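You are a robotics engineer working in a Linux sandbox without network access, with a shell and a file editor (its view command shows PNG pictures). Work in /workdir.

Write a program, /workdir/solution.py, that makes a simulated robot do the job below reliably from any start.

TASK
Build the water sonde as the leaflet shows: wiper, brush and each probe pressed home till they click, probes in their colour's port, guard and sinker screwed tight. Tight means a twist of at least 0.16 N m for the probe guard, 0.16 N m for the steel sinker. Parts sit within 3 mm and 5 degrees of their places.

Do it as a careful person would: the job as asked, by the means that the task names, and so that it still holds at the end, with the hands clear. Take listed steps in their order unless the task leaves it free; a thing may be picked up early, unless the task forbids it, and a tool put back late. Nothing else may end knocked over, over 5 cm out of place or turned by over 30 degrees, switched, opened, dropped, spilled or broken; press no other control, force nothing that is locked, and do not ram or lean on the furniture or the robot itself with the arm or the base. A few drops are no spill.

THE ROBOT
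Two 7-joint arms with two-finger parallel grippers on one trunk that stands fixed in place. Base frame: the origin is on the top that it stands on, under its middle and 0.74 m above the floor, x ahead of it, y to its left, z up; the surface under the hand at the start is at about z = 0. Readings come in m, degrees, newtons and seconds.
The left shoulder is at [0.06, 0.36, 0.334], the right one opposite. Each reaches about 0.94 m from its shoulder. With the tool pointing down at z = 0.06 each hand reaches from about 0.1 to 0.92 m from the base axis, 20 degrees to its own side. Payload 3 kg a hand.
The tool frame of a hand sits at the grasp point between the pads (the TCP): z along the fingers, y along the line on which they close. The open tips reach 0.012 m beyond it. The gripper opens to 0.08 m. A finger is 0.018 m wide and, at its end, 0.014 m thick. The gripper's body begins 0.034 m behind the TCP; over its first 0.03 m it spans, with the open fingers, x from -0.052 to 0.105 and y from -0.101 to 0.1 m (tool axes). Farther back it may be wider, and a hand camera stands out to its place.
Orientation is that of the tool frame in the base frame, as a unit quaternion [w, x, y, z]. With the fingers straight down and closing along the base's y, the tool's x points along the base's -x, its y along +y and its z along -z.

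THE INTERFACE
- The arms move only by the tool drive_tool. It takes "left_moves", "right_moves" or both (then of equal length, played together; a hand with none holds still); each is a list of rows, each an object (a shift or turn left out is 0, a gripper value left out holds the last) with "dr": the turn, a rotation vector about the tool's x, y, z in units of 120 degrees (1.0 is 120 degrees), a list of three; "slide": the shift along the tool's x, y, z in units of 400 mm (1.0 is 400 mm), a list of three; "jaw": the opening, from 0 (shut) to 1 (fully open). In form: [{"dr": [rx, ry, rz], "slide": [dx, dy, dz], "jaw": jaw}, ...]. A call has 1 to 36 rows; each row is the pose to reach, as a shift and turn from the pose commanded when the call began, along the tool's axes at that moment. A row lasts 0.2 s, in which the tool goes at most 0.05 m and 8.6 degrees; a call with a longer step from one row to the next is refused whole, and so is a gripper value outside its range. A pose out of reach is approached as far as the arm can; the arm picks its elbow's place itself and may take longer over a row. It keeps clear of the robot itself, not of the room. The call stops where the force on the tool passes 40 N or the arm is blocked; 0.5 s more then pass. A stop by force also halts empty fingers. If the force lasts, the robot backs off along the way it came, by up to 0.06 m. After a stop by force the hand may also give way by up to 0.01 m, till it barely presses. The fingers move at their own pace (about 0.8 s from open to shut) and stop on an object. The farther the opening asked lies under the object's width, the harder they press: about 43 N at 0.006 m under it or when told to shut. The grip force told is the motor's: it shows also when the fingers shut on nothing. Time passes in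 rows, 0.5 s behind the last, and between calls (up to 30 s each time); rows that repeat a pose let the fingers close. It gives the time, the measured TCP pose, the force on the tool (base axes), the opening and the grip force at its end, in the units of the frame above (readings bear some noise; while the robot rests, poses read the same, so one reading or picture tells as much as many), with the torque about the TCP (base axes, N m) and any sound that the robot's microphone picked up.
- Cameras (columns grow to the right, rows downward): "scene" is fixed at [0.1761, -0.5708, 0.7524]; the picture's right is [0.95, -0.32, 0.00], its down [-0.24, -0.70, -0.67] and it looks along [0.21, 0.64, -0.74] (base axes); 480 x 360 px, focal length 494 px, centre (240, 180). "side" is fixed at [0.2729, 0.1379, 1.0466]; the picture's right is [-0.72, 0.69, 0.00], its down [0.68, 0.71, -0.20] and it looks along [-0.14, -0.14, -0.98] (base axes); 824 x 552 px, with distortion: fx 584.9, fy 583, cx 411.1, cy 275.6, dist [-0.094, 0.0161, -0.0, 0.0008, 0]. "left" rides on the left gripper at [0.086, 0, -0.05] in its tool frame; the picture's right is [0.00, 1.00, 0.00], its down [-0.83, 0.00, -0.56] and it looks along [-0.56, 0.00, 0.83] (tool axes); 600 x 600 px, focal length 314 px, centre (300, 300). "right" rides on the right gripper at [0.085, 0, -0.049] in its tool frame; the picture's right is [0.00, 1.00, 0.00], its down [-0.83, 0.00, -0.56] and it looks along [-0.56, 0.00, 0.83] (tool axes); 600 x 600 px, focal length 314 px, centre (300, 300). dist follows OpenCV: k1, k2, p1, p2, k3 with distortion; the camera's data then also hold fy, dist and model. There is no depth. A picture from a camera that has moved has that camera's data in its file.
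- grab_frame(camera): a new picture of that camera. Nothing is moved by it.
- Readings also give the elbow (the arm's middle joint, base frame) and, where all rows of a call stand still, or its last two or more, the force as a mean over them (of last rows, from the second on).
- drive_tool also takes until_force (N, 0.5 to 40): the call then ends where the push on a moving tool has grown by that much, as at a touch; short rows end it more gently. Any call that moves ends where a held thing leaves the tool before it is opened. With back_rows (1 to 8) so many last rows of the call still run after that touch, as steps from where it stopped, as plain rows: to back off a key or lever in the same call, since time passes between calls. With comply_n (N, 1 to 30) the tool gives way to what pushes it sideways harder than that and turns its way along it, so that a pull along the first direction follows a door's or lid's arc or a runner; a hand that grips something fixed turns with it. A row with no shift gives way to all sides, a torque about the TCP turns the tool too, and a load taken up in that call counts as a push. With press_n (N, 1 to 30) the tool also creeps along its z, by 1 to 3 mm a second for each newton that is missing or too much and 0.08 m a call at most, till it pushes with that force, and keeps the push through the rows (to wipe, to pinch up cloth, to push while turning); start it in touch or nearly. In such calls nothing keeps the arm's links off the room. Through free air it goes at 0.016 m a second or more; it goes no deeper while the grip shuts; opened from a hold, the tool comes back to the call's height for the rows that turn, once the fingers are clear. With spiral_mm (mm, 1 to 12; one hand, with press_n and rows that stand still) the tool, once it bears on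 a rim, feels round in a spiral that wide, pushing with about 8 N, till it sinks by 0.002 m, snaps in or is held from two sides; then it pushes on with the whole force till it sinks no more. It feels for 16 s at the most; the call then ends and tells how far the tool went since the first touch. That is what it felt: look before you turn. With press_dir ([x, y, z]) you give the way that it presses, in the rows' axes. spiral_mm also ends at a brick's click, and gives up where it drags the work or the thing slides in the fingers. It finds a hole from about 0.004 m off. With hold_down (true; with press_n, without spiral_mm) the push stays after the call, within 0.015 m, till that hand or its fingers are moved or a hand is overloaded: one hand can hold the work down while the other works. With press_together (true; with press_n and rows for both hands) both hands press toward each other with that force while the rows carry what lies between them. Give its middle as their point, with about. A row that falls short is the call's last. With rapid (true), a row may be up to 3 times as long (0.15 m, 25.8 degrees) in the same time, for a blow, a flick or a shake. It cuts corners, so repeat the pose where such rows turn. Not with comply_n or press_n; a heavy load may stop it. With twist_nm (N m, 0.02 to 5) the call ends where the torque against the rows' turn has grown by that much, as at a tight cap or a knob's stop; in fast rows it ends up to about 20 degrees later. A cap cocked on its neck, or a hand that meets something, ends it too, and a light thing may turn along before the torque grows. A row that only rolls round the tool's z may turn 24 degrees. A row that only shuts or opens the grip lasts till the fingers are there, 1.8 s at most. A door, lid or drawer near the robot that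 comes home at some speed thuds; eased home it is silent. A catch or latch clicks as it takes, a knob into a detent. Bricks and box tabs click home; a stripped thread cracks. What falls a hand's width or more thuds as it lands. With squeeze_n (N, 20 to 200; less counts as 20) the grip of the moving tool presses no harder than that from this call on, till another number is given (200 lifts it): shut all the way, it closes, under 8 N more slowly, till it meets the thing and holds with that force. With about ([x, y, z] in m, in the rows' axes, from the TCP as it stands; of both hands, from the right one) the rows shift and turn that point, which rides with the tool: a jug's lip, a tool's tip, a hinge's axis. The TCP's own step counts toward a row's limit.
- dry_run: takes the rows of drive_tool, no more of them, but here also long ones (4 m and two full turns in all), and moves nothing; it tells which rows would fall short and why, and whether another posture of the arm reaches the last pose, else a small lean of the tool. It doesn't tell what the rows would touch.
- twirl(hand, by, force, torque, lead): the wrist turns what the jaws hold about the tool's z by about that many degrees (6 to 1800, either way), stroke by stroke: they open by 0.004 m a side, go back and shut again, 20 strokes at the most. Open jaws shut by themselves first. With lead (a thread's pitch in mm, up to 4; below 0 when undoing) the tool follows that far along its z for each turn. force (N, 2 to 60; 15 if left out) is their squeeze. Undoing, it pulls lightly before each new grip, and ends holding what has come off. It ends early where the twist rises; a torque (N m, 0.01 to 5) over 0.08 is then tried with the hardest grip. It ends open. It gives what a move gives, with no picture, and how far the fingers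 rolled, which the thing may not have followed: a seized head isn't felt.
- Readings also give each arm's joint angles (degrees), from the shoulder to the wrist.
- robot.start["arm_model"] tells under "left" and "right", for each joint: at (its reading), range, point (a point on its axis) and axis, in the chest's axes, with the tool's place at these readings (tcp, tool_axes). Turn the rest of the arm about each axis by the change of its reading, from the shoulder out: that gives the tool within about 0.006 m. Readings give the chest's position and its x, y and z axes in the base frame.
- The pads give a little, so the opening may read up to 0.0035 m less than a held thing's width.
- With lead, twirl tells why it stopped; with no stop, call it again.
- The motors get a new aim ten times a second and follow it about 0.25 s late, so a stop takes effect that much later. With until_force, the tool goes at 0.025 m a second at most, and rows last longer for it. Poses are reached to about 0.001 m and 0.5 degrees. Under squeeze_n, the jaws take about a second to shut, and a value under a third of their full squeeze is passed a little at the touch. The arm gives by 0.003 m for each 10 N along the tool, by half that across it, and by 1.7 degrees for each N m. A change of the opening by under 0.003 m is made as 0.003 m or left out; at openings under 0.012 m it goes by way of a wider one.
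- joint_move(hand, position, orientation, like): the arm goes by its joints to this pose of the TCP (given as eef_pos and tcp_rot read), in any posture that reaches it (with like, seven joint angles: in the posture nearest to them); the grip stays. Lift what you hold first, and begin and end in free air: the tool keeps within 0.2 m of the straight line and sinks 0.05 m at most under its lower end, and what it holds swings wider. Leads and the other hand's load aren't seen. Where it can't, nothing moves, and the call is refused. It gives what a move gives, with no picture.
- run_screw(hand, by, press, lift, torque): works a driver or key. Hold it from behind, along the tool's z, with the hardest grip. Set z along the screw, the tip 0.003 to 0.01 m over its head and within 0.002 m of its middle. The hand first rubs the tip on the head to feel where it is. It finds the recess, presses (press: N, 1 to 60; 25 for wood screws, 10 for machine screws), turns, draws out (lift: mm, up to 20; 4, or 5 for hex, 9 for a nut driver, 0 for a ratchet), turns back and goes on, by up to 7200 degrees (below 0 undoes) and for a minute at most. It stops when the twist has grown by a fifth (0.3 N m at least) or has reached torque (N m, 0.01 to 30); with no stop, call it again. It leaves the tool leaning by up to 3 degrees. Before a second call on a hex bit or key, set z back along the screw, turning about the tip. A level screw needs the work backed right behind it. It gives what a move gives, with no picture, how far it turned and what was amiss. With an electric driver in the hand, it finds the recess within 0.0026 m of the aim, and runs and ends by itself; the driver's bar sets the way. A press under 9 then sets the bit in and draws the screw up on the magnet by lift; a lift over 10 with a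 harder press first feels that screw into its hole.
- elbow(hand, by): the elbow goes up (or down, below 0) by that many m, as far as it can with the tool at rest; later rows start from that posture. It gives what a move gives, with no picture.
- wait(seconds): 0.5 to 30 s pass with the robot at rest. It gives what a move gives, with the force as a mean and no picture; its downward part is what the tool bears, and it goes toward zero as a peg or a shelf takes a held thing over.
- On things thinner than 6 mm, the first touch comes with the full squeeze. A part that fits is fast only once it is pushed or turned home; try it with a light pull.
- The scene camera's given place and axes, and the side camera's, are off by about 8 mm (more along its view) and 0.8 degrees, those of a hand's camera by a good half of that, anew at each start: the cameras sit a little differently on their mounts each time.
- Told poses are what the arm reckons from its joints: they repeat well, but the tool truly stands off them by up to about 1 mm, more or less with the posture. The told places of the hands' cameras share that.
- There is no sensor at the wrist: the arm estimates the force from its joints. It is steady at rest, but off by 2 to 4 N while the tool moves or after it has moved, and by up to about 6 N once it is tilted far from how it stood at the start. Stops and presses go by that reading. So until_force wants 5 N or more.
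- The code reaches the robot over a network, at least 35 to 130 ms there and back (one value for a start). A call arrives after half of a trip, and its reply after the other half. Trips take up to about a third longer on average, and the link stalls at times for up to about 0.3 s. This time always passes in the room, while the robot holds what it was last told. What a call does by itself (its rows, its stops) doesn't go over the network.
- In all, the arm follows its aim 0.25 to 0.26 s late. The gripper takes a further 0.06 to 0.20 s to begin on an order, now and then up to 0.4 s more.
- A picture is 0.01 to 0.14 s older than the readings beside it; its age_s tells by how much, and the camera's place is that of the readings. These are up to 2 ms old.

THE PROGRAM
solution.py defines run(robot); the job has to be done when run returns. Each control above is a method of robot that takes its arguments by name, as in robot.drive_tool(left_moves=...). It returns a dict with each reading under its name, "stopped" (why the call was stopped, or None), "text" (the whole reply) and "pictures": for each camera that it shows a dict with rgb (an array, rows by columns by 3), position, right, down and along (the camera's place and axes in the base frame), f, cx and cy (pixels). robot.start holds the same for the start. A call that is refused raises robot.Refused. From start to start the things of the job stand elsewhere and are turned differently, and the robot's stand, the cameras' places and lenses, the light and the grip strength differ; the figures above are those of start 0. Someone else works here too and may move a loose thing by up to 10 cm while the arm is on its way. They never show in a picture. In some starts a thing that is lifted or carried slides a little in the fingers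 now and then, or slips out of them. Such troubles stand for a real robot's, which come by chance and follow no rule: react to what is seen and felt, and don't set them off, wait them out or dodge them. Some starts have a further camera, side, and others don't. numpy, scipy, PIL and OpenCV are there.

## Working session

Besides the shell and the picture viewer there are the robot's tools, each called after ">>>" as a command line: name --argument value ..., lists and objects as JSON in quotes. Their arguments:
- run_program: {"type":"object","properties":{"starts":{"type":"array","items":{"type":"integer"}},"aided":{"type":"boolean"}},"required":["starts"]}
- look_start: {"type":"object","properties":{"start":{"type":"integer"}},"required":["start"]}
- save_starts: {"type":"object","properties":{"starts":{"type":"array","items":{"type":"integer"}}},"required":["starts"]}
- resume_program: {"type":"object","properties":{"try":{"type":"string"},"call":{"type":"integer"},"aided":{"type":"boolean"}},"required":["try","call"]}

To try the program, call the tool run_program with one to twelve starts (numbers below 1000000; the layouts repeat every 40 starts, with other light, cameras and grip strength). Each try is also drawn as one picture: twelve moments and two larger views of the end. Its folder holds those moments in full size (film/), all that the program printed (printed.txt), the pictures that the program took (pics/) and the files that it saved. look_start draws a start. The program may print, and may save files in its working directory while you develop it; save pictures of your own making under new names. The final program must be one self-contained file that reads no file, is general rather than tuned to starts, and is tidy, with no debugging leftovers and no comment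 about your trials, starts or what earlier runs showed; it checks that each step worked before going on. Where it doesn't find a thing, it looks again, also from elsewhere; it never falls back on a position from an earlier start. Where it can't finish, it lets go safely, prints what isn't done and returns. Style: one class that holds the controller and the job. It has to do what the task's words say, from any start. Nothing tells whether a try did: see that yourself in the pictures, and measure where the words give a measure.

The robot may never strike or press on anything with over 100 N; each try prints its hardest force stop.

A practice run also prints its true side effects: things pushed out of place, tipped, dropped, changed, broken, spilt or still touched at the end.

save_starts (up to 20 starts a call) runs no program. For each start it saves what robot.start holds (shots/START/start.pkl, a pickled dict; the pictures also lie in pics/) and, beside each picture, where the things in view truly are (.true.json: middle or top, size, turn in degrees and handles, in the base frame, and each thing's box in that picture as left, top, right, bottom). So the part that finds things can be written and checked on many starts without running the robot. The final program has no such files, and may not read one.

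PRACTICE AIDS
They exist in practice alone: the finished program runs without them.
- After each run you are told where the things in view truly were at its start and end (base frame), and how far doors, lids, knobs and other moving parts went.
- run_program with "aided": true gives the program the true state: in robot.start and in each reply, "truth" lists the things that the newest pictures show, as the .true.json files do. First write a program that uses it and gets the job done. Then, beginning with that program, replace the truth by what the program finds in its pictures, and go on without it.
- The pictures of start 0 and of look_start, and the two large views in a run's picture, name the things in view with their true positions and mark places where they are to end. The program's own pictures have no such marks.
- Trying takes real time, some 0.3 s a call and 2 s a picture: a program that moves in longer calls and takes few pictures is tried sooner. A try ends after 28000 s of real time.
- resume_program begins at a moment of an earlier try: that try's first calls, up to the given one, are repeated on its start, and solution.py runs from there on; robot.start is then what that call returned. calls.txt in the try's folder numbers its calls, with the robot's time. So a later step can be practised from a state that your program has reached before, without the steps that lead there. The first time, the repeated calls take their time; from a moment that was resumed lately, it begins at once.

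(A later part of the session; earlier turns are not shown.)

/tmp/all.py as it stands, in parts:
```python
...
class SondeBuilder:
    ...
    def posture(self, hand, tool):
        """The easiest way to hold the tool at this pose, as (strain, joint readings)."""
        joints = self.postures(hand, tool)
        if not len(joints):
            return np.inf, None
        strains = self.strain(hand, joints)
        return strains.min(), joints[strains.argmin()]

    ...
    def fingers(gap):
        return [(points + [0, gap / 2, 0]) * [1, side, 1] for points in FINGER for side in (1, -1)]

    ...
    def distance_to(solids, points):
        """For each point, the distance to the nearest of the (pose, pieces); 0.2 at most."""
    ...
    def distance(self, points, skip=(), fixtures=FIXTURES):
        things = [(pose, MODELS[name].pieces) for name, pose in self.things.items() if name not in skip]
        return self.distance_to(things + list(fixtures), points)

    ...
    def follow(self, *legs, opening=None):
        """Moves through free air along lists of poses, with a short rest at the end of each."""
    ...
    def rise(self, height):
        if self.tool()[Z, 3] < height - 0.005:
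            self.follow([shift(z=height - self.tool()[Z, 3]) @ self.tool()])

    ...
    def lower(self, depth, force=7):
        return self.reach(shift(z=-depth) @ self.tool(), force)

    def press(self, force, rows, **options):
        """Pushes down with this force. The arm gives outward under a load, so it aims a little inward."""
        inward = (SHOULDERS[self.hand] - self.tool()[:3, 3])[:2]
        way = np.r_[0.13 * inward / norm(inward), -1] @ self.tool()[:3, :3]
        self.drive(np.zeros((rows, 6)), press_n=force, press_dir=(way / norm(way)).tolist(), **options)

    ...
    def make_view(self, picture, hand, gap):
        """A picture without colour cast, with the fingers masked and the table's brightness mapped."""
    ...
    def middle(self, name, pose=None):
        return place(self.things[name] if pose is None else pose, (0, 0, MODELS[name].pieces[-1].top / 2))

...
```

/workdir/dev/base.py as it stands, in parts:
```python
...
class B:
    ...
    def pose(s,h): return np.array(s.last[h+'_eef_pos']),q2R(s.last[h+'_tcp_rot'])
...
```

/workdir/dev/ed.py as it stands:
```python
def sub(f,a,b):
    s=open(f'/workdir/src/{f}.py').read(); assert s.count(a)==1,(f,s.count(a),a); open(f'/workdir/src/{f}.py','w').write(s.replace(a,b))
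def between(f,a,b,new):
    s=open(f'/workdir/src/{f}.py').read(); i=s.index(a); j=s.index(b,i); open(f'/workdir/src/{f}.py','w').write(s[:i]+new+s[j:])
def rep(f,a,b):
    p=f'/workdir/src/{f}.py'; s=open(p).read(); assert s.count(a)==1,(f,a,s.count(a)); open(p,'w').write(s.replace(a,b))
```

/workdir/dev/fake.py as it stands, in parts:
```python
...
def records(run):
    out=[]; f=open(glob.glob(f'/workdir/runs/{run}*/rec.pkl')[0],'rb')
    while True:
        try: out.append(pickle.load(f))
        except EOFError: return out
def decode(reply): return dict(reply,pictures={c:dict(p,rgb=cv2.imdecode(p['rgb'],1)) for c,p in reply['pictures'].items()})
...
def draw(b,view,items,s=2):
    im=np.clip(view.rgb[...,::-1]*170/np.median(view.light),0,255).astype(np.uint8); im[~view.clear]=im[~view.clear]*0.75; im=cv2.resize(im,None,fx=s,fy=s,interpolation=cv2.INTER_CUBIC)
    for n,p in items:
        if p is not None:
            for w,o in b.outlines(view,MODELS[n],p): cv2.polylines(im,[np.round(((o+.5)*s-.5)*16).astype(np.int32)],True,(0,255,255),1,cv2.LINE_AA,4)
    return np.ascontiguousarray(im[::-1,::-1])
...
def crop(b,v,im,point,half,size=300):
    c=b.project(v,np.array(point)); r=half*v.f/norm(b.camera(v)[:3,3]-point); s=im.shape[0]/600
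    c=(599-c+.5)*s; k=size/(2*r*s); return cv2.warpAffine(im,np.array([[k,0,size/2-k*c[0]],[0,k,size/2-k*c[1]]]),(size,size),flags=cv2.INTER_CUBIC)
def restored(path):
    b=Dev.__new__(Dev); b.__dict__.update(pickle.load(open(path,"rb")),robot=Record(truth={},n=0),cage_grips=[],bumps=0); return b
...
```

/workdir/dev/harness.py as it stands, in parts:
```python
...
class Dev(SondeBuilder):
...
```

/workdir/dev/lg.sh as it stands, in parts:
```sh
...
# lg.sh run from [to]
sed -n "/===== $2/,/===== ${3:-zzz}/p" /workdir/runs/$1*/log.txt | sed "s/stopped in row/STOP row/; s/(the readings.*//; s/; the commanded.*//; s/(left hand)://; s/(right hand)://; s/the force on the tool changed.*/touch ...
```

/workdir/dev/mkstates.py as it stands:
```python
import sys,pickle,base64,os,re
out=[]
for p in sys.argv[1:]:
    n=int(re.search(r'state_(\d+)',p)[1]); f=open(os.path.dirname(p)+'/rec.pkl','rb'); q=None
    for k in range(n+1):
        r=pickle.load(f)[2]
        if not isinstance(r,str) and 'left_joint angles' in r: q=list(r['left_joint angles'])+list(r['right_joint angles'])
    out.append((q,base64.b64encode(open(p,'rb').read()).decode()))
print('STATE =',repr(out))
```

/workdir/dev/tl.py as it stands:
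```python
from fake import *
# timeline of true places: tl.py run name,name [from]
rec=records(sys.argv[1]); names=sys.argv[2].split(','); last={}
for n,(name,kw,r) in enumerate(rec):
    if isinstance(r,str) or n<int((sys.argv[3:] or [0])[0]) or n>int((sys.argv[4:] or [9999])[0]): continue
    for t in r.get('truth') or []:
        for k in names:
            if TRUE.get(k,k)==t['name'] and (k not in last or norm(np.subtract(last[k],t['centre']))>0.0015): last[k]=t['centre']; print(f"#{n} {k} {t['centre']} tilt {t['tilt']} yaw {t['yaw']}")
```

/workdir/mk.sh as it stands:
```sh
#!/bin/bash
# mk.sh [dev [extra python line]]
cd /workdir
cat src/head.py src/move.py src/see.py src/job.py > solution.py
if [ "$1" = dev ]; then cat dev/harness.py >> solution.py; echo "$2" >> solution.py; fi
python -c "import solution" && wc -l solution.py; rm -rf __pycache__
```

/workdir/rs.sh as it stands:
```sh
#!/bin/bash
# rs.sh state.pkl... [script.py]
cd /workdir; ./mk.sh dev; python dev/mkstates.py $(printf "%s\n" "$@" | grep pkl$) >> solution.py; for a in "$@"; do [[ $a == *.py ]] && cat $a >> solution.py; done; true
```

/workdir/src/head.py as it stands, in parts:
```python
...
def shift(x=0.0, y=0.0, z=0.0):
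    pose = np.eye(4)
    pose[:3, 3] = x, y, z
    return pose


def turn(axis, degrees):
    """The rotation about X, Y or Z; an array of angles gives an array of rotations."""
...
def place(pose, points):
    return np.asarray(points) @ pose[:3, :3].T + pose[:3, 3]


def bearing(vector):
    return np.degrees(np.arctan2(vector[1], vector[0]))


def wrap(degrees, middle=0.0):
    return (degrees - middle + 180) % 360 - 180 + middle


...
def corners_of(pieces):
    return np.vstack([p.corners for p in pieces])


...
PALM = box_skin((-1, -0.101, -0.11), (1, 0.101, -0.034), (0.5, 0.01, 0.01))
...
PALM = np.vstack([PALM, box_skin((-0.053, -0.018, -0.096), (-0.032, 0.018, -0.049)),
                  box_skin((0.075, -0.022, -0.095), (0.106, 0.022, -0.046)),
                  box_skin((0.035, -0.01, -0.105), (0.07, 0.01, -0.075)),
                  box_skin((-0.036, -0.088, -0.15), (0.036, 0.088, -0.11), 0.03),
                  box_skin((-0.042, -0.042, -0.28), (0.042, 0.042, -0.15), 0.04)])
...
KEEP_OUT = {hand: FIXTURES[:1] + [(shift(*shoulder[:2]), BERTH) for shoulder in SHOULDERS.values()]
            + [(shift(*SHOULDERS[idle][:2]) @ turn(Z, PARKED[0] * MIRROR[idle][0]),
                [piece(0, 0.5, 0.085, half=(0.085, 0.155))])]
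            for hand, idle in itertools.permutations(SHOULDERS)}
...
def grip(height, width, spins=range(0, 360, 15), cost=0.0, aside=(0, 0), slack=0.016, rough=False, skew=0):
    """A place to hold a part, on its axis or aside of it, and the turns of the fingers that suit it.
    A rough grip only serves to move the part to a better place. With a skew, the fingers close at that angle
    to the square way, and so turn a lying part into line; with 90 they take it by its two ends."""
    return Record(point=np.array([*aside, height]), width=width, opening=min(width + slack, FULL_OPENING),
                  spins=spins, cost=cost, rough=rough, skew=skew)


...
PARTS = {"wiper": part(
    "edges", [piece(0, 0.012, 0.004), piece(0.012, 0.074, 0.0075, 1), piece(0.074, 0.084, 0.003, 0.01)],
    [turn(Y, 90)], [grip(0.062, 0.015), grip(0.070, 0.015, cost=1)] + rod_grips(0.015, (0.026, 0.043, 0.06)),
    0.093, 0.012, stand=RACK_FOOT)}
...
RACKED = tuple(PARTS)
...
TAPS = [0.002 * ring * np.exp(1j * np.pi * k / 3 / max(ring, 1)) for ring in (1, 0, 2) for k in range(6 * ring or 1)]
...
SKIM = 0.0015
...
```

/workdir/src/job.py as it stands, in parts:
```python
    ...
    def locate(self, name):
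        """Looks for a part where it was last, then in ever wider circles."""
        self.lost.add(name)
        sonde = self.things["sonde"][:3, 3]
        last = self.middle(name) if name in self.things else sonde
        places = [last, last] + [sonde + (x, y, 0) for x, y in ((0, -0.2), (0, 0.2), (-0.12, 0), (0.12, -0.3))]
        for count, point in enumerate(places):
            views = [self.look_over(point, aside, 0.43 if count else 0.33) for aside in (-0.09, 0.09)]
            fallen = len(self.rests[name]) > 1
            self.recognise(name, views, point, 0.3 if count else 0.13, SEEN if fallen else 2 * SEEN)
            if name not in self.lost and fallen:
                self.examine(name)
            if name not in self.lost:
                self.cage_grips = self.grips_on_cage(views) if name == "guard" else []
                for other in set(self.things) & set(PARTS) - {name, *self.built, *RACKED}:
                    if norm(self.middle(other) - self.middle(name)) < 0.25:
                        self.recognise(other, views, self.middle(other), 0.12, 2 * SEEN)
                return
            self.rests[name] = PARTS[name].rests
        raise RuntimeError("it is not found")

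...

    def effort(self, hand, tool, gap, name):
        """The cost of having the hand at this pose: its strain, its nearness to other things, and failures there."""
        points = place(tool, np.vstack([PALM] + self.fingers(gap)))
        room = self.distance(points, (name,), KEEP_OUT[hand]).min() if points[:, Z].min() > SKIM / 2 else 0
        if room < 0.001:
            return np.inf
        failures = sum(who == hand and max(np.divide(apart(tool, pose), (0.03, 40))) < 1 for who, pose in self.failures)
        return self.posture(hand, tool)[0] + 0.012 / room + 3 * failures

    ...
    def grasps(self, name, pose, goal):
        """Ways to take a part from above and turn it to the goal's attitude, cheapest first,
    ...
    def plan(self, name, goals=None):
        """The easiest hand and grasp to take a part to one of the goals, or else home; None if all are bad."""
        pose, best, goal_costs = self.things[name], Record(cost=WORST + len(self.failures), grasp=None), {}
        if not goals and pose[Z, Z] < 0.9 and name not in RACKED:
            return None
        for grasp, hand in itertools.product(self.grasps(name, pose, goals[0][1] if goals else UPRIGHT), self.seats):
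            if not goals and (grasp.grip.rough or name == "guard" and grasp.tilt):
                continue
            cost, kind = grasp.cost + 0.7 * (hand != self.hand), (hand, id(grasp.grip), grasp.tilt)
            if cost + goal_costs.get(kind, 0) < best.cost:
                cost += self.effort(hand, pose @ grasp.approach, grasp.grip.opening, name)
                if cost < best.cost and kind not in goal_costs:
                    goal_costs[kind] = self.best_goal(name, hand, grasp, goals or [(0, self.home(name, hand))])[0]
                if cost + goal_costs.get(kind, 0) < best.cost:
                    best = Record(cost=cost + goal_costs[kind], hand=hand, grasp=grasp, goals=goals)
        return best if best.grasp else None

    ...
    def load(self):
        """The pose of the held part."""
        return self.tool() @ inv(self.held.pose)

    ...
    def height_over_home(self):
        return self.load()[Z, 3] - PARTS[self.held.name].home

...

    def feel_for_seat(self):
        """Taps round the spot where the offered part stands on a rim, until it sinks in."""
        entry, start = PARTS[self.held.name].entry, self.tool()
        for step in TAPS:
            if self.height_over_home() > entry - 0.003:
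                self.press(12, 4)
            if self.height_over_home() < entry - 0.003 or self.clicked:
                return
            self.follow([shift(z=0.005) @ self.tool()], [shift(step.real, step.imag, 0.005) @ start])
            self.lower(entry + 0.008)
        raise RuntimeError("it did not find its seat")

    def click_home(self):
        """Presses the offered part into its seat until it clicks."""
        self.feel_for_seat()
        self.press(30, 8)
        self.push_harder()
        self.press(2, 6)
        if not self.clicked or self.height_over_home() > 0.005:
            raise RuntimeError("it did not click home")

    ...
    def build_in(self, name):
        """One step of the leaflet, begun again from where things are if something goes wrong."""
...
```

>>> resume_program --try "037_start211" --call 235 --aided true

```text
start 211: the program ran to its end; ended at 578 s after 94 calls; force stops 0; side effects: none; picture: runs/040_start211/film.png
truly, at the start (base frame, m): wiper motor middle [0.335, 0.214, 0.052], turned -114.0 degrees; acidity probe middle [0.401, 0.239, 0.047], turned -114.0 degrees; conductivity probe middle [0.375, 0.305, 0.047], turned -114.0 degrees; oxygen probe middle [0.38, 0.193, 0.047], turned -114.0 degrees; turbidity probe middle [0.355, 0.259, 0.047], turned -114.0 degrees; nitrate probe middle [0.421, 0.285, 0.047], turned -114.0 degrees; wiper brush middle [0.44, 0.07, 0.008], turned -120.0 degrees; probe guard middle [0.216, -0.178, 0.043], turned 156.0 degrees; steel sinker middle [0.483, -0.193, 0.011], turned -15.0 degrees; leaflet middle [0.586, 0.112, 0.133], turned -87.0 degrees; extraction cartridge middle [0.295, 0.441, 0.047], turned -90.0 degrees; bleed knob middle [0.39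, 0.46, 0.01], turned -90.0 degrees; extraction cartridge middle [0.295, 0.487, 0.047], turned -90.0 degrees; probe block middle [0.378, 0.249, 0.011], turned -114.0 degrees; vacuum gauge middle [0.4, 0.55, 0.017], turned -90.0 degrees; extraction cartridge middle [0.295, 0.533, 0.047], turned -90.0 degrees
truly, at the end (base frame, m): wiper motor middle [0.29, 0.0, 0.135], turned -77.0 degrees; acidity probe middle [0.261, 0.0, 0.13], turned -4.0 degrees; conductivity probe middle [0.281, -0.028, 0.13], turned -147.0 degrees; oxygen probe middle [0.314, -0.017, 0.13], turned -27.0 degrees; turbidity probe middle [0.313, 0.017, 0.13], turned -52.0 degrees; nitrate probe middle [0.282, 0.028, 0.13], turned 120.0 degrees; wiper brush middle [0.44, 0.07, 0.008], turned -120.0 degrees; probe guard middle [-0.024, -0.113, 0.042], turned -16.0 degrees; steel sinker middle [0.483, -0.193, 0.011], turned -15.0 degrees; probe block middle [0.378, 0.249, 0.011], turned -114.0 degrees; leaflet middle [0.586, 0.112, 0.133], turned -87.0 degrees; leaflet middle [0.604, 0.74, 0.133], turned -90.0 degrees; extraction cartridge middle [0.295, 0.441, 0.047], turned -90.0 degrees; flow valve middle [0.245, 0.441, 0.025], turned -90.0 degrees
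time 577.7
```

```bash
cd /workdir; grep -v "^  #" runs/040_start211/log.txt | cut -c1-150; /tmp/py tl.py 040_start211 guard | tail -20 | cut -c1-150
```

```text
===== purple probe after call 0
find purple probe [5, 10] r0.28 err[2.1 -3.1 40.0] yaw 0.0 true 25.0 tilt 90
find purple probe [5, 10] r0.64 err[0.9 -0.9 -0.1] yaw -67.9 true 25.0 tilt 90
note purple probe [ 0.255  -0.1546  0.0069] err[0.9 -0.9 -0.1] yaw -67.9 true 25.0 tilt 90
find purple probe [13, 16, 20] r0.16 err[-2.7 -35.1 40.0] yaw 0.0 true 25.0 tilt 90
find purple probe [13, 16, 20] r0.92 err[0.3 -1.6 -0.1] yaw -64.7 true 25.0 tilt 90
hover purple probe #13 r0.91 d [-2.1 -1.7  0. ] err[0.5 -1.8 -0.1] yaw -65.2 true 25.0 tilt 90
held purple probe #13 r0.21 d [ 8.8 -0.9 11.6] err[-4.9 -36.1 49.9] yaw -0.0 true 25.0 tilt 90
held purple probe #13 r0.91 d [ 0.2 -0.2 -0.9] err[0.3 -1.9 -0.9] yaw -65.0 true 25.0 tilt 90
held purple probe #13 r0.91 d [-0.4  0.1 -0.7] err[0.2 -1.6 -0.7] yaw -64.9 true 25.0 tilt 90
held purple probe #13 r0.92 d [0.7 0.2 0. ] err[0.4 -1.7 -0.6] yaw -65.7 true 25.0 tilt 90
held purple probe #13 r0.91 d [ 0.1 -0.8  0.4] err[4.5 -10.7 -0.7] yaw 114.7 true 25.0 tilt 90
note purple probe [ 0.2525 -0.1561  0.0069] err[0.3 -1.6 -0.1] yaw -64.7 true 25.0 tilt 90
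find guard [5, 10] r0.72 err[0.6 -1.2 0.1] yaw 73.7 true 164.0 tilt 90
note guard [ 0.1952 -0.2421  0.0421] err[0.6 -1.2 0.1] yaw 73.7 true 164.0 tilt 90
find sinker [5, 10] r0.43 err[1.5 -0.9 0.0] yaw 0.0 true -15.0 tilt 0
note sinker [ 0.4845 -0.1939  0.    ] err[1.5 -0.9 0.0] yaw 0.0 true -15.0 tilt 0
plan purple probe 0 None 0.6s
plan purple probe 19 left tilt -67 w 0.014 skew 45 cost 9.9 4.2s
hover purple probe #25 r0.93 d [-0.4 -0.2  0. ] err[0.4 -1.6 -0.1] yaw -64.0 true 25.0 tilt 90
note purple probe [ 0.3466 -0.2448 -0.0042] err[9.2 8.9 -3.8] yaw 45.0 true -45.0 tilt 90
find purple probe [38, 41] r0.56 err[-2.2 9.4 40.0] yaw 0.0 true -45.0 tilt 90
note purple probe [ 0.3621 -0.2181  0.01  ] err[-1.9 9.9 40.0] yaw 0.0 true -45.0 tilt 90
find purple probe [38, 41] r0.86 err[0.3 -1.5 -0.1] yaw 44.7 true -45.0 tilt 90
note purple probe [ 0.338  -0.2556  0.0069] err[0.3 -1.5 -0.1] yaw 44.7 true -45.0 tilt 90
find guard [38, 41] r0.01 err[251.7 -68.9 0.1] yaw 102.4 true -16.0 tilt 90
find sinker [38, 41] r0.55 err[1.0 -2.0 0.0] yaw 0.0 true -15.0 tilt 0
note sinker [ 0.484 -0.195  0.   ] err[1.0 -2.0 0.0] yaw 0.0 true -15.0 tilt 0
plan purple probe 0 right tilt 45 w 0.014 skew 0 cost 7.7 4.0s
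hover purple probe #48 r0.92 d [-0.5  1.5  0. ] err[-0.6 0.4 -0.1] yaw 45.7 true -45.0 tilt 90
held purple probe #56 r0.74 d [ 0.7 -0.4 -0.6] err[0.5 1.5 -0.9] yaw -71.8 true 119.0 tilt 4
note purple probe [0.2815 0.03   0.0927] err[-0.2 1.8 -0.3] yaw -71.9 true 120.0 tilt 2
#0 guard [0.213, -0.178, 0.042] tilt 90 yaw 164.0
#28 guard [0.2, -0.174, 0.042] tilt 90 yaw 165.0
#29 guard [0.134, -0.156, 0.043] tilt 90 yaw 165.0
#30 guard [0.064, -0.137, 0.043] tilt 90 yaw -15.0
#31 guard [-0.024, -0.113, 0.042] tilt 90 yaw -16.0
```

View /workdir/runs/040_start211/film.png

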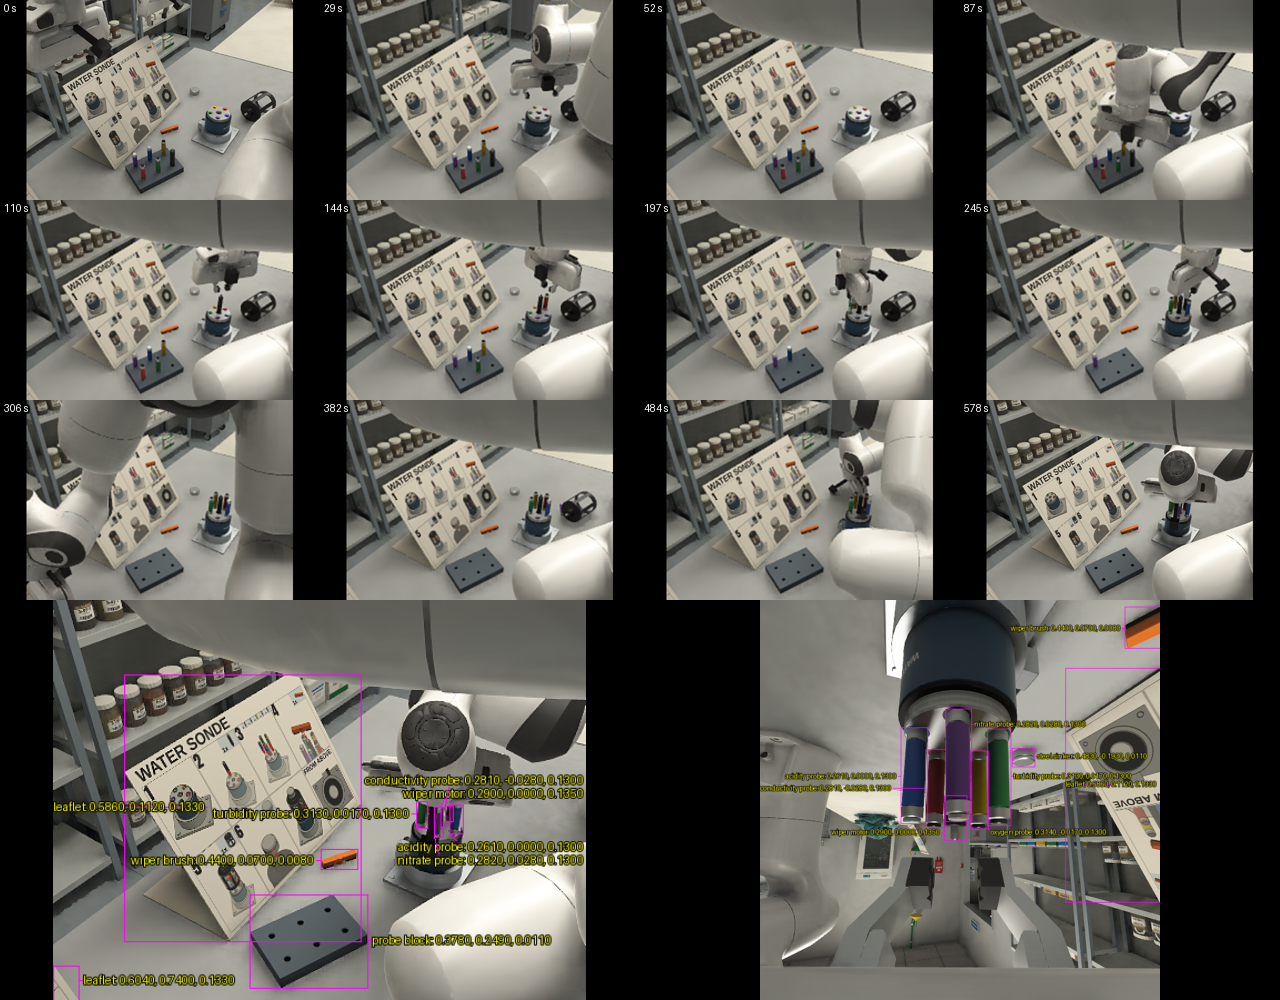

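```bash
cd /workdir; grep -A10 "hover purple probe #25" runs/040_start211/log.txt | cut -c1-190; /tmp/py tl.py 040_start211 "purple probe" | head | cut -c1-150; cat dev/tl.py
```

```text
hover purple probe #25 r0.93 d [-0.4 -0.2  0. ] err[0.4 -1.6 -0.1] yaw -64.0 true 25.0 tilt 90
  #26 t469.8 l 6 {'until_force': 8} p[0.2774 -0.2082 0.0457] F[2 -0 1] Tz0.24 g0.049 q[64 43 2 98 18 57 -147]
  #27 t472.0 l 8 {'until_force': 8} p[0.2776 -0.2085 0.0158] F[2 -0 1] Tz0.43 g0.049 q[64 46 2 97 18 55 -147]
  #28 t473.7 l 1  p[0.2779 -0.2087 0.0161] F[1 -0 1] Tz0.04 g0.013 q[64 46 2 97 18 55 -147]
  #29 t474.7 l 2  p[0.2777 -0.2078 0.0659] F[2 0 2] Tz0.19 g0.013 q[65 40 0 99 18 59 -146]
  #31 t479.0 l 15  p[0.3854 -0.2054 0.0659] F[1 2 1] Tz0.15 g0.013 q[68 40 -10 104 28 38 -97]
  #32 t482.6 l 17 {'until_force': 6} p[0.3859 -0.2055 0.0164] F[1 1 2] Tz0.01 g0.0127 q[67 46 -8 101 31 34 -100] stopped in row 15 (left hand): the force on the tool changed by as much as wa
  #33 t483.8 l 3 {'press_n': 2} p[0.3858 -0.2056 0.0164] F[1 0 2] Tz0.02 g0.0127 q[67 46 -8 101 31 34 -100]
note purple probe [ 0.3466 -0.2448 -0.0042] err[9.2 8.9 -3.8] yaw 45.0 true -45.0 tilt 90
  #34 t485.2 l 1  p[0.3857 -0.2056 0.0164] F[1 0 1] Tz-0.02 g0.0217 q[67 46 -9 101 31 34 -100]
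  #35 t486.8 l 5  p[0.3914 -0.1988 0.1101] F[1 1 2] Tz0.05 g0.0217 q[68 34 -11 105 26 41 -96]
#0 purple probe [0.268, -0.188, 0.007] tilt 90 yaw 25.0
#28 purple probe [0.246, -0.198, 0.009] tilt 94 yaw -89.0
#29 purple probe [0.246, -0.197, 0.059] tilt 94 yaw -91.0
#31 purple probe [0.364, -0.228, 0.052] tilt 82 yaw -81.0
#32 purple probe [0.364, -0.227, 0.007] tilt 90 yaw -45.0
#52 purple probe [0.364, -0.228, 0.058] tilt 90 yaw -45.0
#54 purple probe [0.354, -0.091, 0.231] tilt 55 yaw 27.0
#55 purple probe [0.281, 0.026, 0.24] tilt 4 yaw 119.0
#57 purple probe [0.281, 0.027, 0.222] tilt 3 yaw 120.0
#58 purple probe [0.281, 0.026, 0.15] tilt 3 yaw 119.0
from fake import *
# timeline of true places: tl.py run name,name [from]
rec=records(sys.argv[1]); names=sys.argv[2].split(','); last={}
for n,(name,kw,r) in enumerate(rec):
    if isinstance(r,str) or n<int((sys.argv[3:] or [0])[0]) or n>int((sys.argv[4:] or [9999])[0]): continue
    for t in r.get('truth') or []:
        for k in names:
            if TRUE.get(k,k)==t['name'] and (k not in last or norm(np.subtract(last[k],t['centre']))>0.0015): last[k]=t['centre']; print(f"#{n} {k} {t['centre']} tilt {t['tilt']} yaw {t['yaw']}")
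```

```bash
cd /workdir; cat > /tmp/e.py <<'E'
from ed import *
between('head','TAPS = ','TILTS','''TAPS = sorted(((0.001 * i, 0.0017 * j) for i in range(-7, 8) for j in range(-2, 3) if (i + j) % 2 == 0),
              key=lambda step: np.hypot(step[0] / 2.5, step[1]))[1:25] + [(0, 0)]
''')
between('job','    def feel_for_seat','    def click_home','''    def feel_for_seat(self):
        """Taps round the spot where the offered part stands on a rim, until it sinks in. A part gets out of place
        mostly along the pads, a long one by turning between them, so its foot is swung about the grip."""
        entry, start, aim = PARTS[self.held.name].entry, self.tool(), self.load()
        lever = start[Z, 3] - aim[Z, 3] if self.held.name in RACKED else 1.0
        pivot = shift(*aim[:3, 3] + (0, 0, lever)) @ turn(Z, bearing(start[:2, Y]) - 90)
        for along, across in TAPS:
            if self.height_over_home() > entry - 0.003:
                self.press(12, 4)
            if self.height_over_home() < entry - 0.003 or self.clicked:
                return
            tool = pivot @ shift(y=across) @ turn(Y, np.degrees(along / lever)) @ inv(pivot) @ start
            self.held.pose = inv(aim) @ tool
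            self.follow([shift(z=0.005) @ self.tool()], [shift(z=0.005) @ tool])
            self.lower(entry + 0.008)
        raise RuntimeError("it did not find its seat")

''')
between('job','    def effort(','        if room < 0.001','''    def effort(self, hand, tool, gap, name, load=()):
        """The cost of having the hand at this pose: its strain, its nearness to other things, and failures there.
        The guard rolls at a touch, so it gets a wider berth, also from the given points of a load."""
        points = place(tool, np.vstack([PALM] + self.fingers(gap)))
        room = self.distance(points, (name,), KEEP_OUT[hand]).min() if points[:, Z].min() > SKIM / 2 else 0
        if name != "guard" and "guard" in self.things and abs(self.things["guard"][Z, Z]) < 0.9:
            cage = [(self.things["guard"], PARTS["guard"].pieces)]
            room = min(room, self.distance_to(cage, np.vstack([points, *load])).min() - 0.005)
''')
rep('job','''                cost += self.effort(hand, pose @ grasp.approach, grasp.grip.opening, name)
''','''                swung = [place(pose @ grasp.approach @ inv(grasp.pose), corners)] if grasp.grip.skew else []
                cost += self.effort(hand, pose @ grasp.approach, grasp.grip.opening, name, swung)
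''')
rep('job','''        if not goals and pose[Z, Z] < 0.9 and name not in RACKED:
            return None
''','''        if not goals and pose[Z, Z] < 0.9 and name not in RACKED:
            return None
        corners = corners_of(PARTS[name].pieces)
''')
E
/tmp/py /tmp/e.py; cat > /tmp/s3.py <<'E'
ERR={'wiper':(4,0),'red probe':(5,0),'yellow probe':(-6,0),'green probe':(0,0.004),'blue probe':(-4,0.001),'purple probe':(7,0),'brush':(3,0.003)}
def SCRIPT(b):
    old=Dev.check_hold
    def spoiled(s):
        old(s)
        if s.held.name in ERR:
            a,x=ERR.pop(s.held.name); s.held.pose=s.held.pose@turn(Y,a)@shift(x=x)
    Dev.check_hold=spoiled
    for n in list(PARTS)[:7]: b.build_in(n)
E
./rs.sh runs/038_start211/state_53.pkl /tmp/s3.py; python -c "
import sys; sys.path.insert(0,'/workdir'); import solution; print([(round(a*1e3),round(b*1e3,1)) for a,b in solution.TAPS])"; rm -rf __pycache__
```

```text
1499 solution.py
[(-2, 0.0), (2, 0.0), (-4, 0.0), (4, 0.0), (-1, -1.7), (-1, 1.7), (1, -1.7), (1, 1.7), (-3, -1.7), (-3, 1.7), (3, -1.7), (3, 1.7), (-6, 0.0), (6, 0.0), (-5, -1.7), (-5, 1.7), (5, -1.7), (5, 1.7), (-7, -1.7), (-7, 1.7), (7, -1.7), (7, 1.7), (0, -3.4), (0, 3.4), (0, 0.0)]
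```

>>> resume_program --try "038_start211" --call 53 --aided true

```text
start 211: the program ran to its end; ended at 646 s after 337 calls; force stops 1, the hardest at 43 N; side effects: none; picture: runs/041_start211/film.png
truly, at the start (base frame, m): wiper motor middle [0.335, 0.214, 0.052], turned -114.0 degrees; acidity probe middle [0.401, 0.239, 0.047], turned -114.0 degrees; conductivity probe middle [0.375, 0.305, 0.047], turned -114.0 degrees; oxygen probe middle [0.38, 0.193, 0.047], turned -114.0 degrees; turbidity probe middle [0.355, 0.259, 0.047], turned -114.0 degrees; nitrate probe middle [0.421, 0.285, 0.047], turned -114.0 degrees; wiper brush middle [0.44, 0.07, 0.008], turned -120.0 degrees; probe guard middle [0.216, -0.178, 0.043], turned 156.0 degrees; steel sinker middle [0.483, -0.193, 0.011], turned -15.0 degrees; leaflet middle [0.586, 0.112, 0.133], turned -87.0 degrees; extraction cartridge middle [0.295, 0.441, 0.047], turned -90.0 degrees; bleed knob middle [0.39, 0.46, 0.01], turned -90.0 degrees; extraction cartridge middle [0.295, 0.487, 0.047], turned -90.0 degrees; probe block middle [0.378, 0.249, 0.011], turned -114.0 degrees; vacuum gauge middle [0.4, 0.55, 0.017], turned -90.0 degrees; extraction cartridge middle [0.295, 0.533, 0.047], turned -90.0 degrees
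truly, at the end (base frame, m): wiper motor middle [0.29, 0.0, 0.135], turned -117.0 degrees; acidity probe middle [0.401, 0.236, 0.047], turned -114.0 degrees; conductivity probe middle [0.484, 0.029, 0.007], turned 1.0 degrees; oxygen probe middle [0.38, 0.191, 0.047], turned -114.0 degrees; turbidity probe middle [0.355, 0.257, 0.047], turned -114.0 degrees; nitrate probe middle [0.421, 0.282, 0.047], turned -114.0 degrees; wiper brush middle [0.548, -0.257, 0.008], turned 30.0 degrees; probe guard middle [0.216, -0.178, 0.043], turned 156.0 degrees; steel sinker middle [0.483, -0.193, 0.011], turned -15.0 degrees; leaflet middle [0.586, 0.112, 0.133], turned -87.0 degrees; probe block middle [0.378, 0.246, 0.011], turned -114.0 degrees; leaflet middle [0.604, 0.74, 0.133], turned -90.0 degrees
Trouble with the red probe: it did not click home
Trouble with the red probe: it did not click home
Trouble with the red probe: it slipped out of the fingers
Trouble with the red probe: it is not where it was
Trouble with the red probe: there is no way to take it
Trouble with the red probe: there is no way to take it
Trouble with the red probe: there is no way to take it
Trouble with the red probe: there is no way to take it
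Trouble with the red probe: there is no way to take it
Trouble with the red probe: there is no way to take it
Traceback (most recent call last):
  File "solution.py", line 1496, in run
    try: SCRIPT(b) if SCRIPT else b.work()
         ~~~~~~^^^
  File "solution.py", line 1509, in SCRIPT
    for n in list(PARTS)[:7]: b.build_in(n)
                              ~~~~~~~~~~^^^
  File "solution.py", line 1478, in build_in
    log("=====", name, "after call", s.robot.n); pickle.dump(s.state(), open(f"state_{s.robot.n}.pkl", "wb")); super().build_in(name)
                                                                                                               ~~~~~~~~~~~~~~~~^^^^^^
  File "solution.py", line 1386, in build_in
    raise RuntimeError(trouble)
RuntimeError: red probe: there is no way to take it

time 645.5
```

```bash
cd /workdir; grep -v "^  #" runs/041_start211/log.txt | cut -c1-130 | head -60; awk '/===== red/{f=1} f' runs/041_start211/log.txt | grep "^  #" | sed -n '7,40p' | sed 's/ q\[[^]]*\]//; s/stopped in row/STOP/; s/the force on the tool changed.*//' | cut -c1-130; /tmp/py tl.py 041_start211 "red probe" | head -50 | cut -c1-150
```

```text
===== wiper after call 0
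plan wiper 0 right tilt 0 w 0.015 skew 0 cost 2.0 4.9s
hover wiper #3 r0.60 d [0.5 1.  0. ] err[-0.2 0.3 0.0] yaw 0.0 true -114.0 tilt 0
held wiper #12 r0.32 d [0.7 0.1 0.6] err[0.9 1.0 0.2] yaw -9.0 true -122.0 tilt 0
note wiper [0.2906 0.0014 0.0926] err[0.6 0.9 -0.4] yaw -8.5 true -117.0 tilt 0
===== red probe after call 57
plan red probe 0 right tilt 0 w 0.014 skew 0 cost 2.8 6.5s
hover red probe #60 r0.91 d [0.6 1.4 0. ] err[0.6 1.2 0.0] yaw 0.0 true -114.0 tilt 0
held red probe #67 r0.69 d [ 0.2 -0.1 -0. ] err[0.5 0.7 -0.2] yaw -35.6 true -148.0 tilt 0
RECOVER
note red probe [0.3756 0.307  0.0168] err[-3.5 8.0 -3.2] yaw 8.7 true -103.0 tilt 23
find purple probe [107, 110] r0.74 err[1.1 -2.0 0.0] yaw 0.0 true -114.0 tilt 0
note red probe [0.375  0.3057 0.01  ] err[4.0 -10.3 18.0] yaw 0.0 true -156.0 tilt 90
note yellow probe [0.3809 0.1913 0.01  ] err[0.9 -1.7 0.0] yaw 0.0 true -114.0 tilt 0
note green probe [0.3561 0.258  0.01  ] err[1.1 -1.0 0.0] yaw 0.0 true -114.0 tilt 0
note blue probe [0.4012 0.2372 0.01  ] err[0.2 -1.8 0.0] yaw 0.0 true -114.0 tilt 0
note purple probe [0.422  0.2829 0.01  ] err[1.0 -2.1 0.0] yaw 0.0 true -114.0 tilt 0
find red probe [107, 110] r0.89 err[-3.7 6.9 -0.1] yaw -65.0 true -156.0 tilt 90
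note red probe [0.3517 0.3565 0.0289] err[-3.7 6.9 -0.1] yaw -65.0 true -156.0 tilt 90
plan red probe 0 None 1.5s
plan red probe 17 left tilt 80 w 0.014 skew 0 cost 8.5 6.3s
hover red probe #115 r0.94 d [0.3 0.6 0. ] err[-3.5 7.5 -0.1] yaw -65.1 true -156.0 tilt 90
note red probe [ 0.5244 -0.2343  0.0075] err[-7.1 6.1 -2.6] yaw -45.0 true -153.0 tilt 102
find purple probe [131, 134] r0.00 
find red probe [131, 134] r0.86 err[-7.2 7.5 -0.1] yaw -43.6 true -134.0 tilt 90
note red probe [ 0.522  -0.2369  0.0069] err[-7.2 7.5 -0.1] yaw -43.6 true -134.0 tilt 90
find sinker [131, 134] r0.68 err[0.2 0.1 0.0] yaw 0.0 true -15.0 tilt 0
note sinker [ 0.4832 -0.1929  0.    ] err[0.2 0.1 0.0] yaw 0.0 true -15.0 tilt 0
plan red probe 0 right tilt 45 w 0.014 skew 0 cost 7.5 3.3s
hover red probe #137 r0.92 d [0.1 0.6 0. ] err[-6.9 8.3 -0.1] yaw -43.3 true -134.0 tilt 90
held red probe #146 r0.75 d [ 0.3  0.5 -0.3] err[0.4 0.7 -10.9] yaw 117.6 true -7.0 tilt 180
RECOVER
RECOVER
note red probe [ 0.3886 -0.0838  0.1627] err[-69.8 -109.8 180.2] yaw 6.2 true 4.0 tilt 89
find purple probe [163, 166] r0.00 
find red probe [163, 166] r0.84 err[-0.8 -10.2 -0.1] yaw 91.0 true 1.0 tilt 90
note red probe [ 0.4839 -0.0182  0.0069] err[-0.8 -10.2 -0.1] yaw 91.0 true 1.0 tilt 90
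find red probe [169, 172, 176] r0.22 err[-31.0 -6.3 40.0] yaw 0.0 true 1.0 tilt 90
find red probe [169, 172, 176] r0.87 err[-0.2 0.2 -0.1] yaw -88.5 true 1.0 tilt 90
hover red probe #169 r0.87 d [0.5 0.3 0. ] err[-0.0 -9.8 -0.1] yaw 90.7 true 1.0 tilt 90
held red probe #169 r0.35 d [16.2 -2.2 17. ] err[-28.1 -16.7 53.5] yaw -2.6 true 1.0 tilt 90
held red probe #169 r0.87 d [ 0.6 -0.2 -1.5] err[0.2 -0.0 -0.8] yaw -88.8 true 1.0 tilt 90
held red probe #169 r0.86 d [ 0.1 -0.3  0.7] err[0.2 -10.1 -0.5] yaw 90.6 true 1.0 tilt 90
held red probe #169 r0.87 d [-0.2 -0.   0.5] err[0.1 -0.0 -0.7] yaw -88.7 true 1.0 tilt 90
held red probe #169 r0.87 d [-0.3 -0.7 -0.4] err[0.3 -9.9 -0.6] yaw 90.8 true 1.0 tilt 90
note red probe [0.4828 0.0662 0.0069] err[-0.2 0.2 -0.1] yaw -88.5 true 1.0 tilt 90
find brush [163, 166] r0.84 err[-1.3 -0.8 -0.3] yaw 60.3 true -120.0 tilt 0
note brush [0.4387 0.0692 0.    ] err[-1.3 -0.8 -0.3] yaw 60.3 true -120.0 tilt 0
find sinker [163, 166] r0.50 err[0.3 0.3 0.0] yaw 0.0 true -15.0 tilt 0
note sinker [ 0.4833 -0.1927  0.    ] err[0.3 0.3 0.0] yaw 0.0 true -15.0 tilt 0
plan red probe 0 None 0.7s
plan red probe 17 None 3.2s
find brush [179, 182] r0.84 err[-0.2 -0.5 -0.3] yaw 60.2 true -120.0 tilt 0
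note brush [0.4398 0.0695 0.    ] err[-0.2 -0.5 -0.3] yaw 60.2 true -120.0 tilt 0
plan brush 4 right tilt 0 w 0.068 skew 0 cost 5.6 3.8s
hover brush #185 r-0.00 d [4.2 5.5 0. ] err[6.0 67.0 -0.3] yaw 61.3 true -118.0 tilt 0
RECOVER
find brush [189, 192] r0.84 err[0.1 -0.4 -0.3] yaw 62.0 true -118.0 tilt 0
note brush [0.4381 0.0076 0.    ] err[0.1 -0.4 -0.3] yaw 62.0 true -118.0 tilt 0
find sinker [189, 192] r0.52 err[1.5 0.5 0.0] yaw 0.0 true -15.0 tilt 0
  #68 t171.3 r 5 {'until_force': 7} p[0.2810 -0.0273 0.2406] F[0 -0 -0] Tz0.10 g0.0138
  #69 t175.8 r 19 {'until_force': 7} p[0.2811 -0.0271 0.1686] F[0 0 -1] Tz0.14 g0.0138
  #70 t177.3 r 7 {'until_force': 7} p[0.2816 -0.0269 0.1602] F[1 2 2] Tz0.29 g0.0138 STOP 4 (right hand): 
  #71 t178.7 r 4 {'press_n': 12} p[0.2815 -0.0266 0.1601] F[1 0 11] Tz0.10 g0.0138
  #72 t179.6 r 2  p[0.2812 -0.0282 0.1605] F[1 1 -0] Tz0.10 g0.0138
  #73 t180.7 r 5 {'until_force': 7} p[0.2814 -0.0277 0.1603] F[-0 0 1] Tz0.10 g0.0138 STOP 2 (right hand): 
  #74 t182.1 r 4 {'press_n': 12} p[0.2813 -0.0274 0.1603] F[-0 -0 11] Tz0.05 g0.0138
  #75 t183.1 r 2  p[0.2813 -0.0276 0.1616] F[0 -0 0] Tz0.15 g0.0138
  #76 t184.1 r 5 {'until_force': 7} p[0.2818 -0.0272 0.1601] F[-0 0 1] Tz-0.01 g0.0138 STOP 2 (right hand): 
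  #77 t185.4 r 4 {'press_n': 12} p[0.2809 -0.0276 0.1602] F[-0 -1 11] Tz-0.09 g0.0138
  #78 t186.4 r 2  p[0.2813 -0.0275 0.1611] F[1 0 0] Tz-0.08 g0.0138
  #79 t187.5 r 5 {'until_force': 7} p[0.2815 -0.0275 0.1602] F[2 0 -1] Tz0.28 g0.0138 STOP 2 (right hand): 
  #80 t188.9 r 4 {'press_n': 12} p[0.2816 -0.0270 0.1602] F[1 -2 12] Tz0.20 g0.0138
  #81 t190.1 r 3  p[0.2809 -0.0279 0.1599] F[0 -2 0] Tz0.14 g0.0138
  #82 t191.0 r 5 {'until_force': 7} p[0.2811 -0.0283 0.1597] F[-0 -1 1] Tz0.21 g0.0138 STOP 2 (right hand): 
  #83 t192.4 r 4 {'press_n': 12} p[0.2801 -0.0296 0.1500] F[-1 -1 0] Tz0.12 g0.0138
  #84 t194.6 r 8 {'press_n': 30} p[0.2818 -0.0258 0.1481] F[-0 2 31] Tz0.18 g0.0138
  #85 t195.4 r 1  p[0.2819 -0.0251 0.1480] F[-0 2 32] Tz0.16 g0.0138
  #86 t196.2 r 1  p[0.2820 -0.0246 0.1477] F[-0 2 31] Tz0.23 g0.0138
  #87 t197.0 r 1  p[0.2827 -0.0232 0.1468] F[-0 2 32] Tz0.29 g0.0138
  #88 t197.8 r 1  p[0.2829 -0.0231 0.1467] F[-1 2 34] Tz0.26 g0.0138
  #89 t198.5 r 1  p[0.2830 -0.0227 0.1465] F[1 3 36] Tz0.36 g0.0138
  #90 t199.3 r 1  p[0.2829 -0.0220 0.1461] F[1 3 38] Tz0.32 g0.0138
  #91 t201.1 r 6 {'press_n': 2} p[0.2797 -0.0265 0.1431] F[-1 0 -0] Tz0.09 g0.0138
  #92 t202.3 r 3  p[0.2804 -0.0269 0.2432] F[1 -1 -1] Tz0.00 g0.0138
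  #94 t207.0 r 15  p[0.3756 0.3067 0.1166] F[1 0 2] Tz-0.01 g0.0138
  #95 t210.3 r 30 {'until_force': 6} p[0.3754 0.3068 0.0725] F[1 0 3] Tz0.02 g0.0138 STOP 13 (right hand): 
  #96 t211.3 r 19 {'until_force': 6} p[0.3755 0.3070 0.0725] F[1 -1 3] Tz0.07 g0.0138 STOP 2 (right hand): 
  #97 t212.5 r 19 {'until_force': 6} p[0.3754 0.3071 0.0725] F[1 -0 2] Tz0.09 g0.0138 STOP 3 (right hand): 
  #98 t213.7 r 3 {'press_n': 2} p[0.3754 0.3071 0.0724] F[1 -0 2] Tz0.09 g0.0138
  #99 t215.1 r 1  p[0.3754 0.3071 0.0724] F[1 -0 1] Tz0.09 g0.0217
  #100 t216.7 r 5  p[0.3724 0.3130 0.1666] F[0 -0 2] Tz0.05 g0.0217
  #101 t220.5 r 12  p[0.2629 0.0581 0.4508] F[-1 1 1] Tz0.06 g0.0217
  #102 t223.6 r JM  p[0.4133 -0.6778 0.4671] F[0 1 0] Tz0.10 g0.0217
#0 red probe [0.375, 0.305, 0.047] tilt 0 yaw -114.0
#64 red probe [0.376, 0.304, 0.096] tilt 0 yaw -112.0
#66 red probe [0.282, -0.028, 0.239] tilt 0 yaw -148.0
#68 red probe [0.28, -0.03, 0.222] tilt 5 yaw -148.0
#69 red probe [0.28, -0.03, 0.15] tilt 5 yaw -148.0
#70 red probe [0.281, -0.029, 0.142] tilt 5 yaw -147.0
#75 red probe [0.28, -0.031, 0.143] tilt 8 yaw -147.0
#78 red probe [0.28, -0.029, 0.143] tilt 2 yaw -147.0
#81 red probe [0.279, -0.032, 0.142] tilt 10 yaw -146.0
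#83 red probe [0.278, -0.034, 0.132] tilt 11 yaw -146.0
#84 red probe [0.279, -0.032, 0.131] tilt 16 yaw -146.0
#90 red probe [0.28, -0.03, 0.131] tilt 21 yaw -146.0
#91 red probe [0.277, -0.035, 0.128] tilt 22 yaw -146.0
#92 red probe [0.277, -0.035, 0.228] tilt 22 yaw -146.0
#94 red probe [0.379, 0.299, 0.101] tilt 22 yaw -103.0
#95 red probe [0.379, 0.299, 0.057] tilt 23 yaw -103.0
#99 red probe [0.371, 0.316, 0.029] tilt 90 yaw -156.0
#119 red probe [0.372, 0.315, 0.08] tilt 90 yaw -155.0
#121 red probe [0.559, -0.266, 0.289] tilt 102 yaw -152.0
#122 red probe [0.558, -0.266, 0.069] tilt 102 yaw -153.0
#123 red probe [0.557, -0.266, 0.018] tilt 102 yaw -153.0
#125 red probe [0.556, -0.27, 0.007] tilt 90 yaw -134.0
#141 red probe [0.556, -0.269, 0.057] tilt 90 yaw -133.0
#142 red probe [0.456, -0.271, 0.441] tilt 90 yaw -133.0
#143 red probe [0.283, -0.026, 0.442] tilt 180 yaw -7.0
#145 red probe [0.281, -0.028, 0.249] tilt 180 yaw -7.0
#147 red probe [0.281, -0.027, 0.233] tilt 180 yaw -7.0
#148 red probe [0.282, -0.027, 0.161] tilt 180 yaw -6.0
#149 red probe [0.282, -0.027, 0.142] tilt 180 yaw -6.0
#156 red probe [0.283, -0.027, 0.241] tilt 180 yaw -7.0
#158 red probe [0.486, 0.029, 0.007] tilt 89 yaw 4.0
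#159 red probe [0.484, 0.029, 0.007] tilt 90 yaw 1.0
```

```bash
cd /workdir; cat > /tmp/e.py <<'E'
from ed import *
between('head','TAPS = ','TILTS','''TAPS = [(way * 0.001 * along, 0.0017 * across) for way in (1, -1)
        for along, across in ((2, 0), (4, 0), (1, 1), (1, -1), (6, 0), (3, 1), (3, -1), (5, 1), (5, -1))]
TAPS += [(0, 0.0034), (0, -0.0034), (0, 0)]
''')
between('job','    def feel_for_seat','    def click_home','''    def feel_for_seat(self):
        """Taps round the spot where the offered part stands on a rim, first away from the sonde's edge, until it
        sinks in. A long part gets out of place mostly by turning between the pads, so its foot is swung."""
        entry, start, aim = PARTS[self.held.name].entry, self.tool(), self.load()
        lever = start[Z, 3] - aim[Z, 3] if self.held.name in RACKED else 1.0
        heading = bearing(start[:2, Y]) - 90
        heading += 180 * (abs(wrap(heading - bearing((aim - self.seats[self.hand])[:2, 3]))) > 90)
        pivot = shift(*aim[:3, 3] + (0, 0, lever)) @ turn(Z, heading)
        for along, across in TAPS:
            if self.height_over_home() > entry - 0.003:
                self.press(12, 4)
            if self.height_over_home() < entry - 0.003 or self.clicked:
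                return
            tool = pivot @ shift(y=across) @ turn(Y, np.degrees(along / lever)) @ inv(pivot) @ start
            self.held.pose = inv(aim) @ tool
            self.rise(start[Z, 3] + 0.008)
            self.follow([shift(z=0.005) @ tool])
            self.lower(entry + 0.008)
        raise RuntimeError("it did not find its seat")

''')
rep('job','''            if name not in self.lost and fallen:
''','''            if name not in self.lost and (fallen or name in RACKED and self.things[name][Z, Z] < 0.9):
''')
E
/tmp/py /tmp/e.py; ls runs/*/drops.pkl; cat > /tmp/a.py <<'E'
from fake import *
import fake
b=restored('/workdir/runs/041_start211/state_57.pkl'); b.failures=[]
print(b.things['leaflet'].round(3))
n='red probe'; b.things[n]=shift(0.4838,0.029)@turn(Z,-88.5)@PARTS[n].rests[1]; b.things['brush']=shift(0.548,-0.257)
p=b.things[n]; print('rod room',b.distance(place(p,corners_of(PARTS[n].pieces)),(n,)).min(), b.distance(b.middle(n)[None],(n,)))
for g in b.grasps(n,p,PARTS[n].rests[1]):
    if g.grip.skew==90 and abs(abs(g.tilt)-92)<30:
        T=p@g.approach; f=b.distance(place(T,np.vstack(b.fingers(0.08))),(n,)).min(); pm=b.distance(place(T,PALM),(n,)).min()
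        if pm>0: print(g.grip.point,g.tilt,f'{f:.4f} {pm:.4f}',[round(b.posture(h,T)[0],1) for h in b.seats],round(g.cost,1))
E
/tmp/py /tmp/a.py
```

```text
runs/031_start43/drops.pkl
[[ 0.864 -0.071  0.499  0.489]
 [ 0.062  0.997  0.036  0.103]
 [-0.5    0.     0.866  0.   ]
 [ 0.     0.     0.     1.   ]]
rod room 0.0022489110101405214 [0.0102]
```

```bash
cd /workdir; cat > /tmp/b.py <<'E'
from fake import *
b=restored('/workdir/runs/041_start211/state_57.pkl'); rec=records('041_start211'); ims=[]
n='red probe'; b.things[n]=shift(0.4838,0.029)@turn(Z,-88.5)@PARTS[n].rests[1]
for k in (169,172,176):
    h=rec[k][1]['camera']; v=b.make_view(decode(rec[k][2])['pictures'][h],h,0.08)
    ims.append(crop(b,v,draw(b,v,[(n,b.things[n]),('leaflet',b.things['leaflet'])]),b.middle(n),0.09,400))
cv2.imwrite('/tmp/a.png',np.hstack(ims))
E
/tmp/py /tmp/b.py
```

```text
(no output)
```

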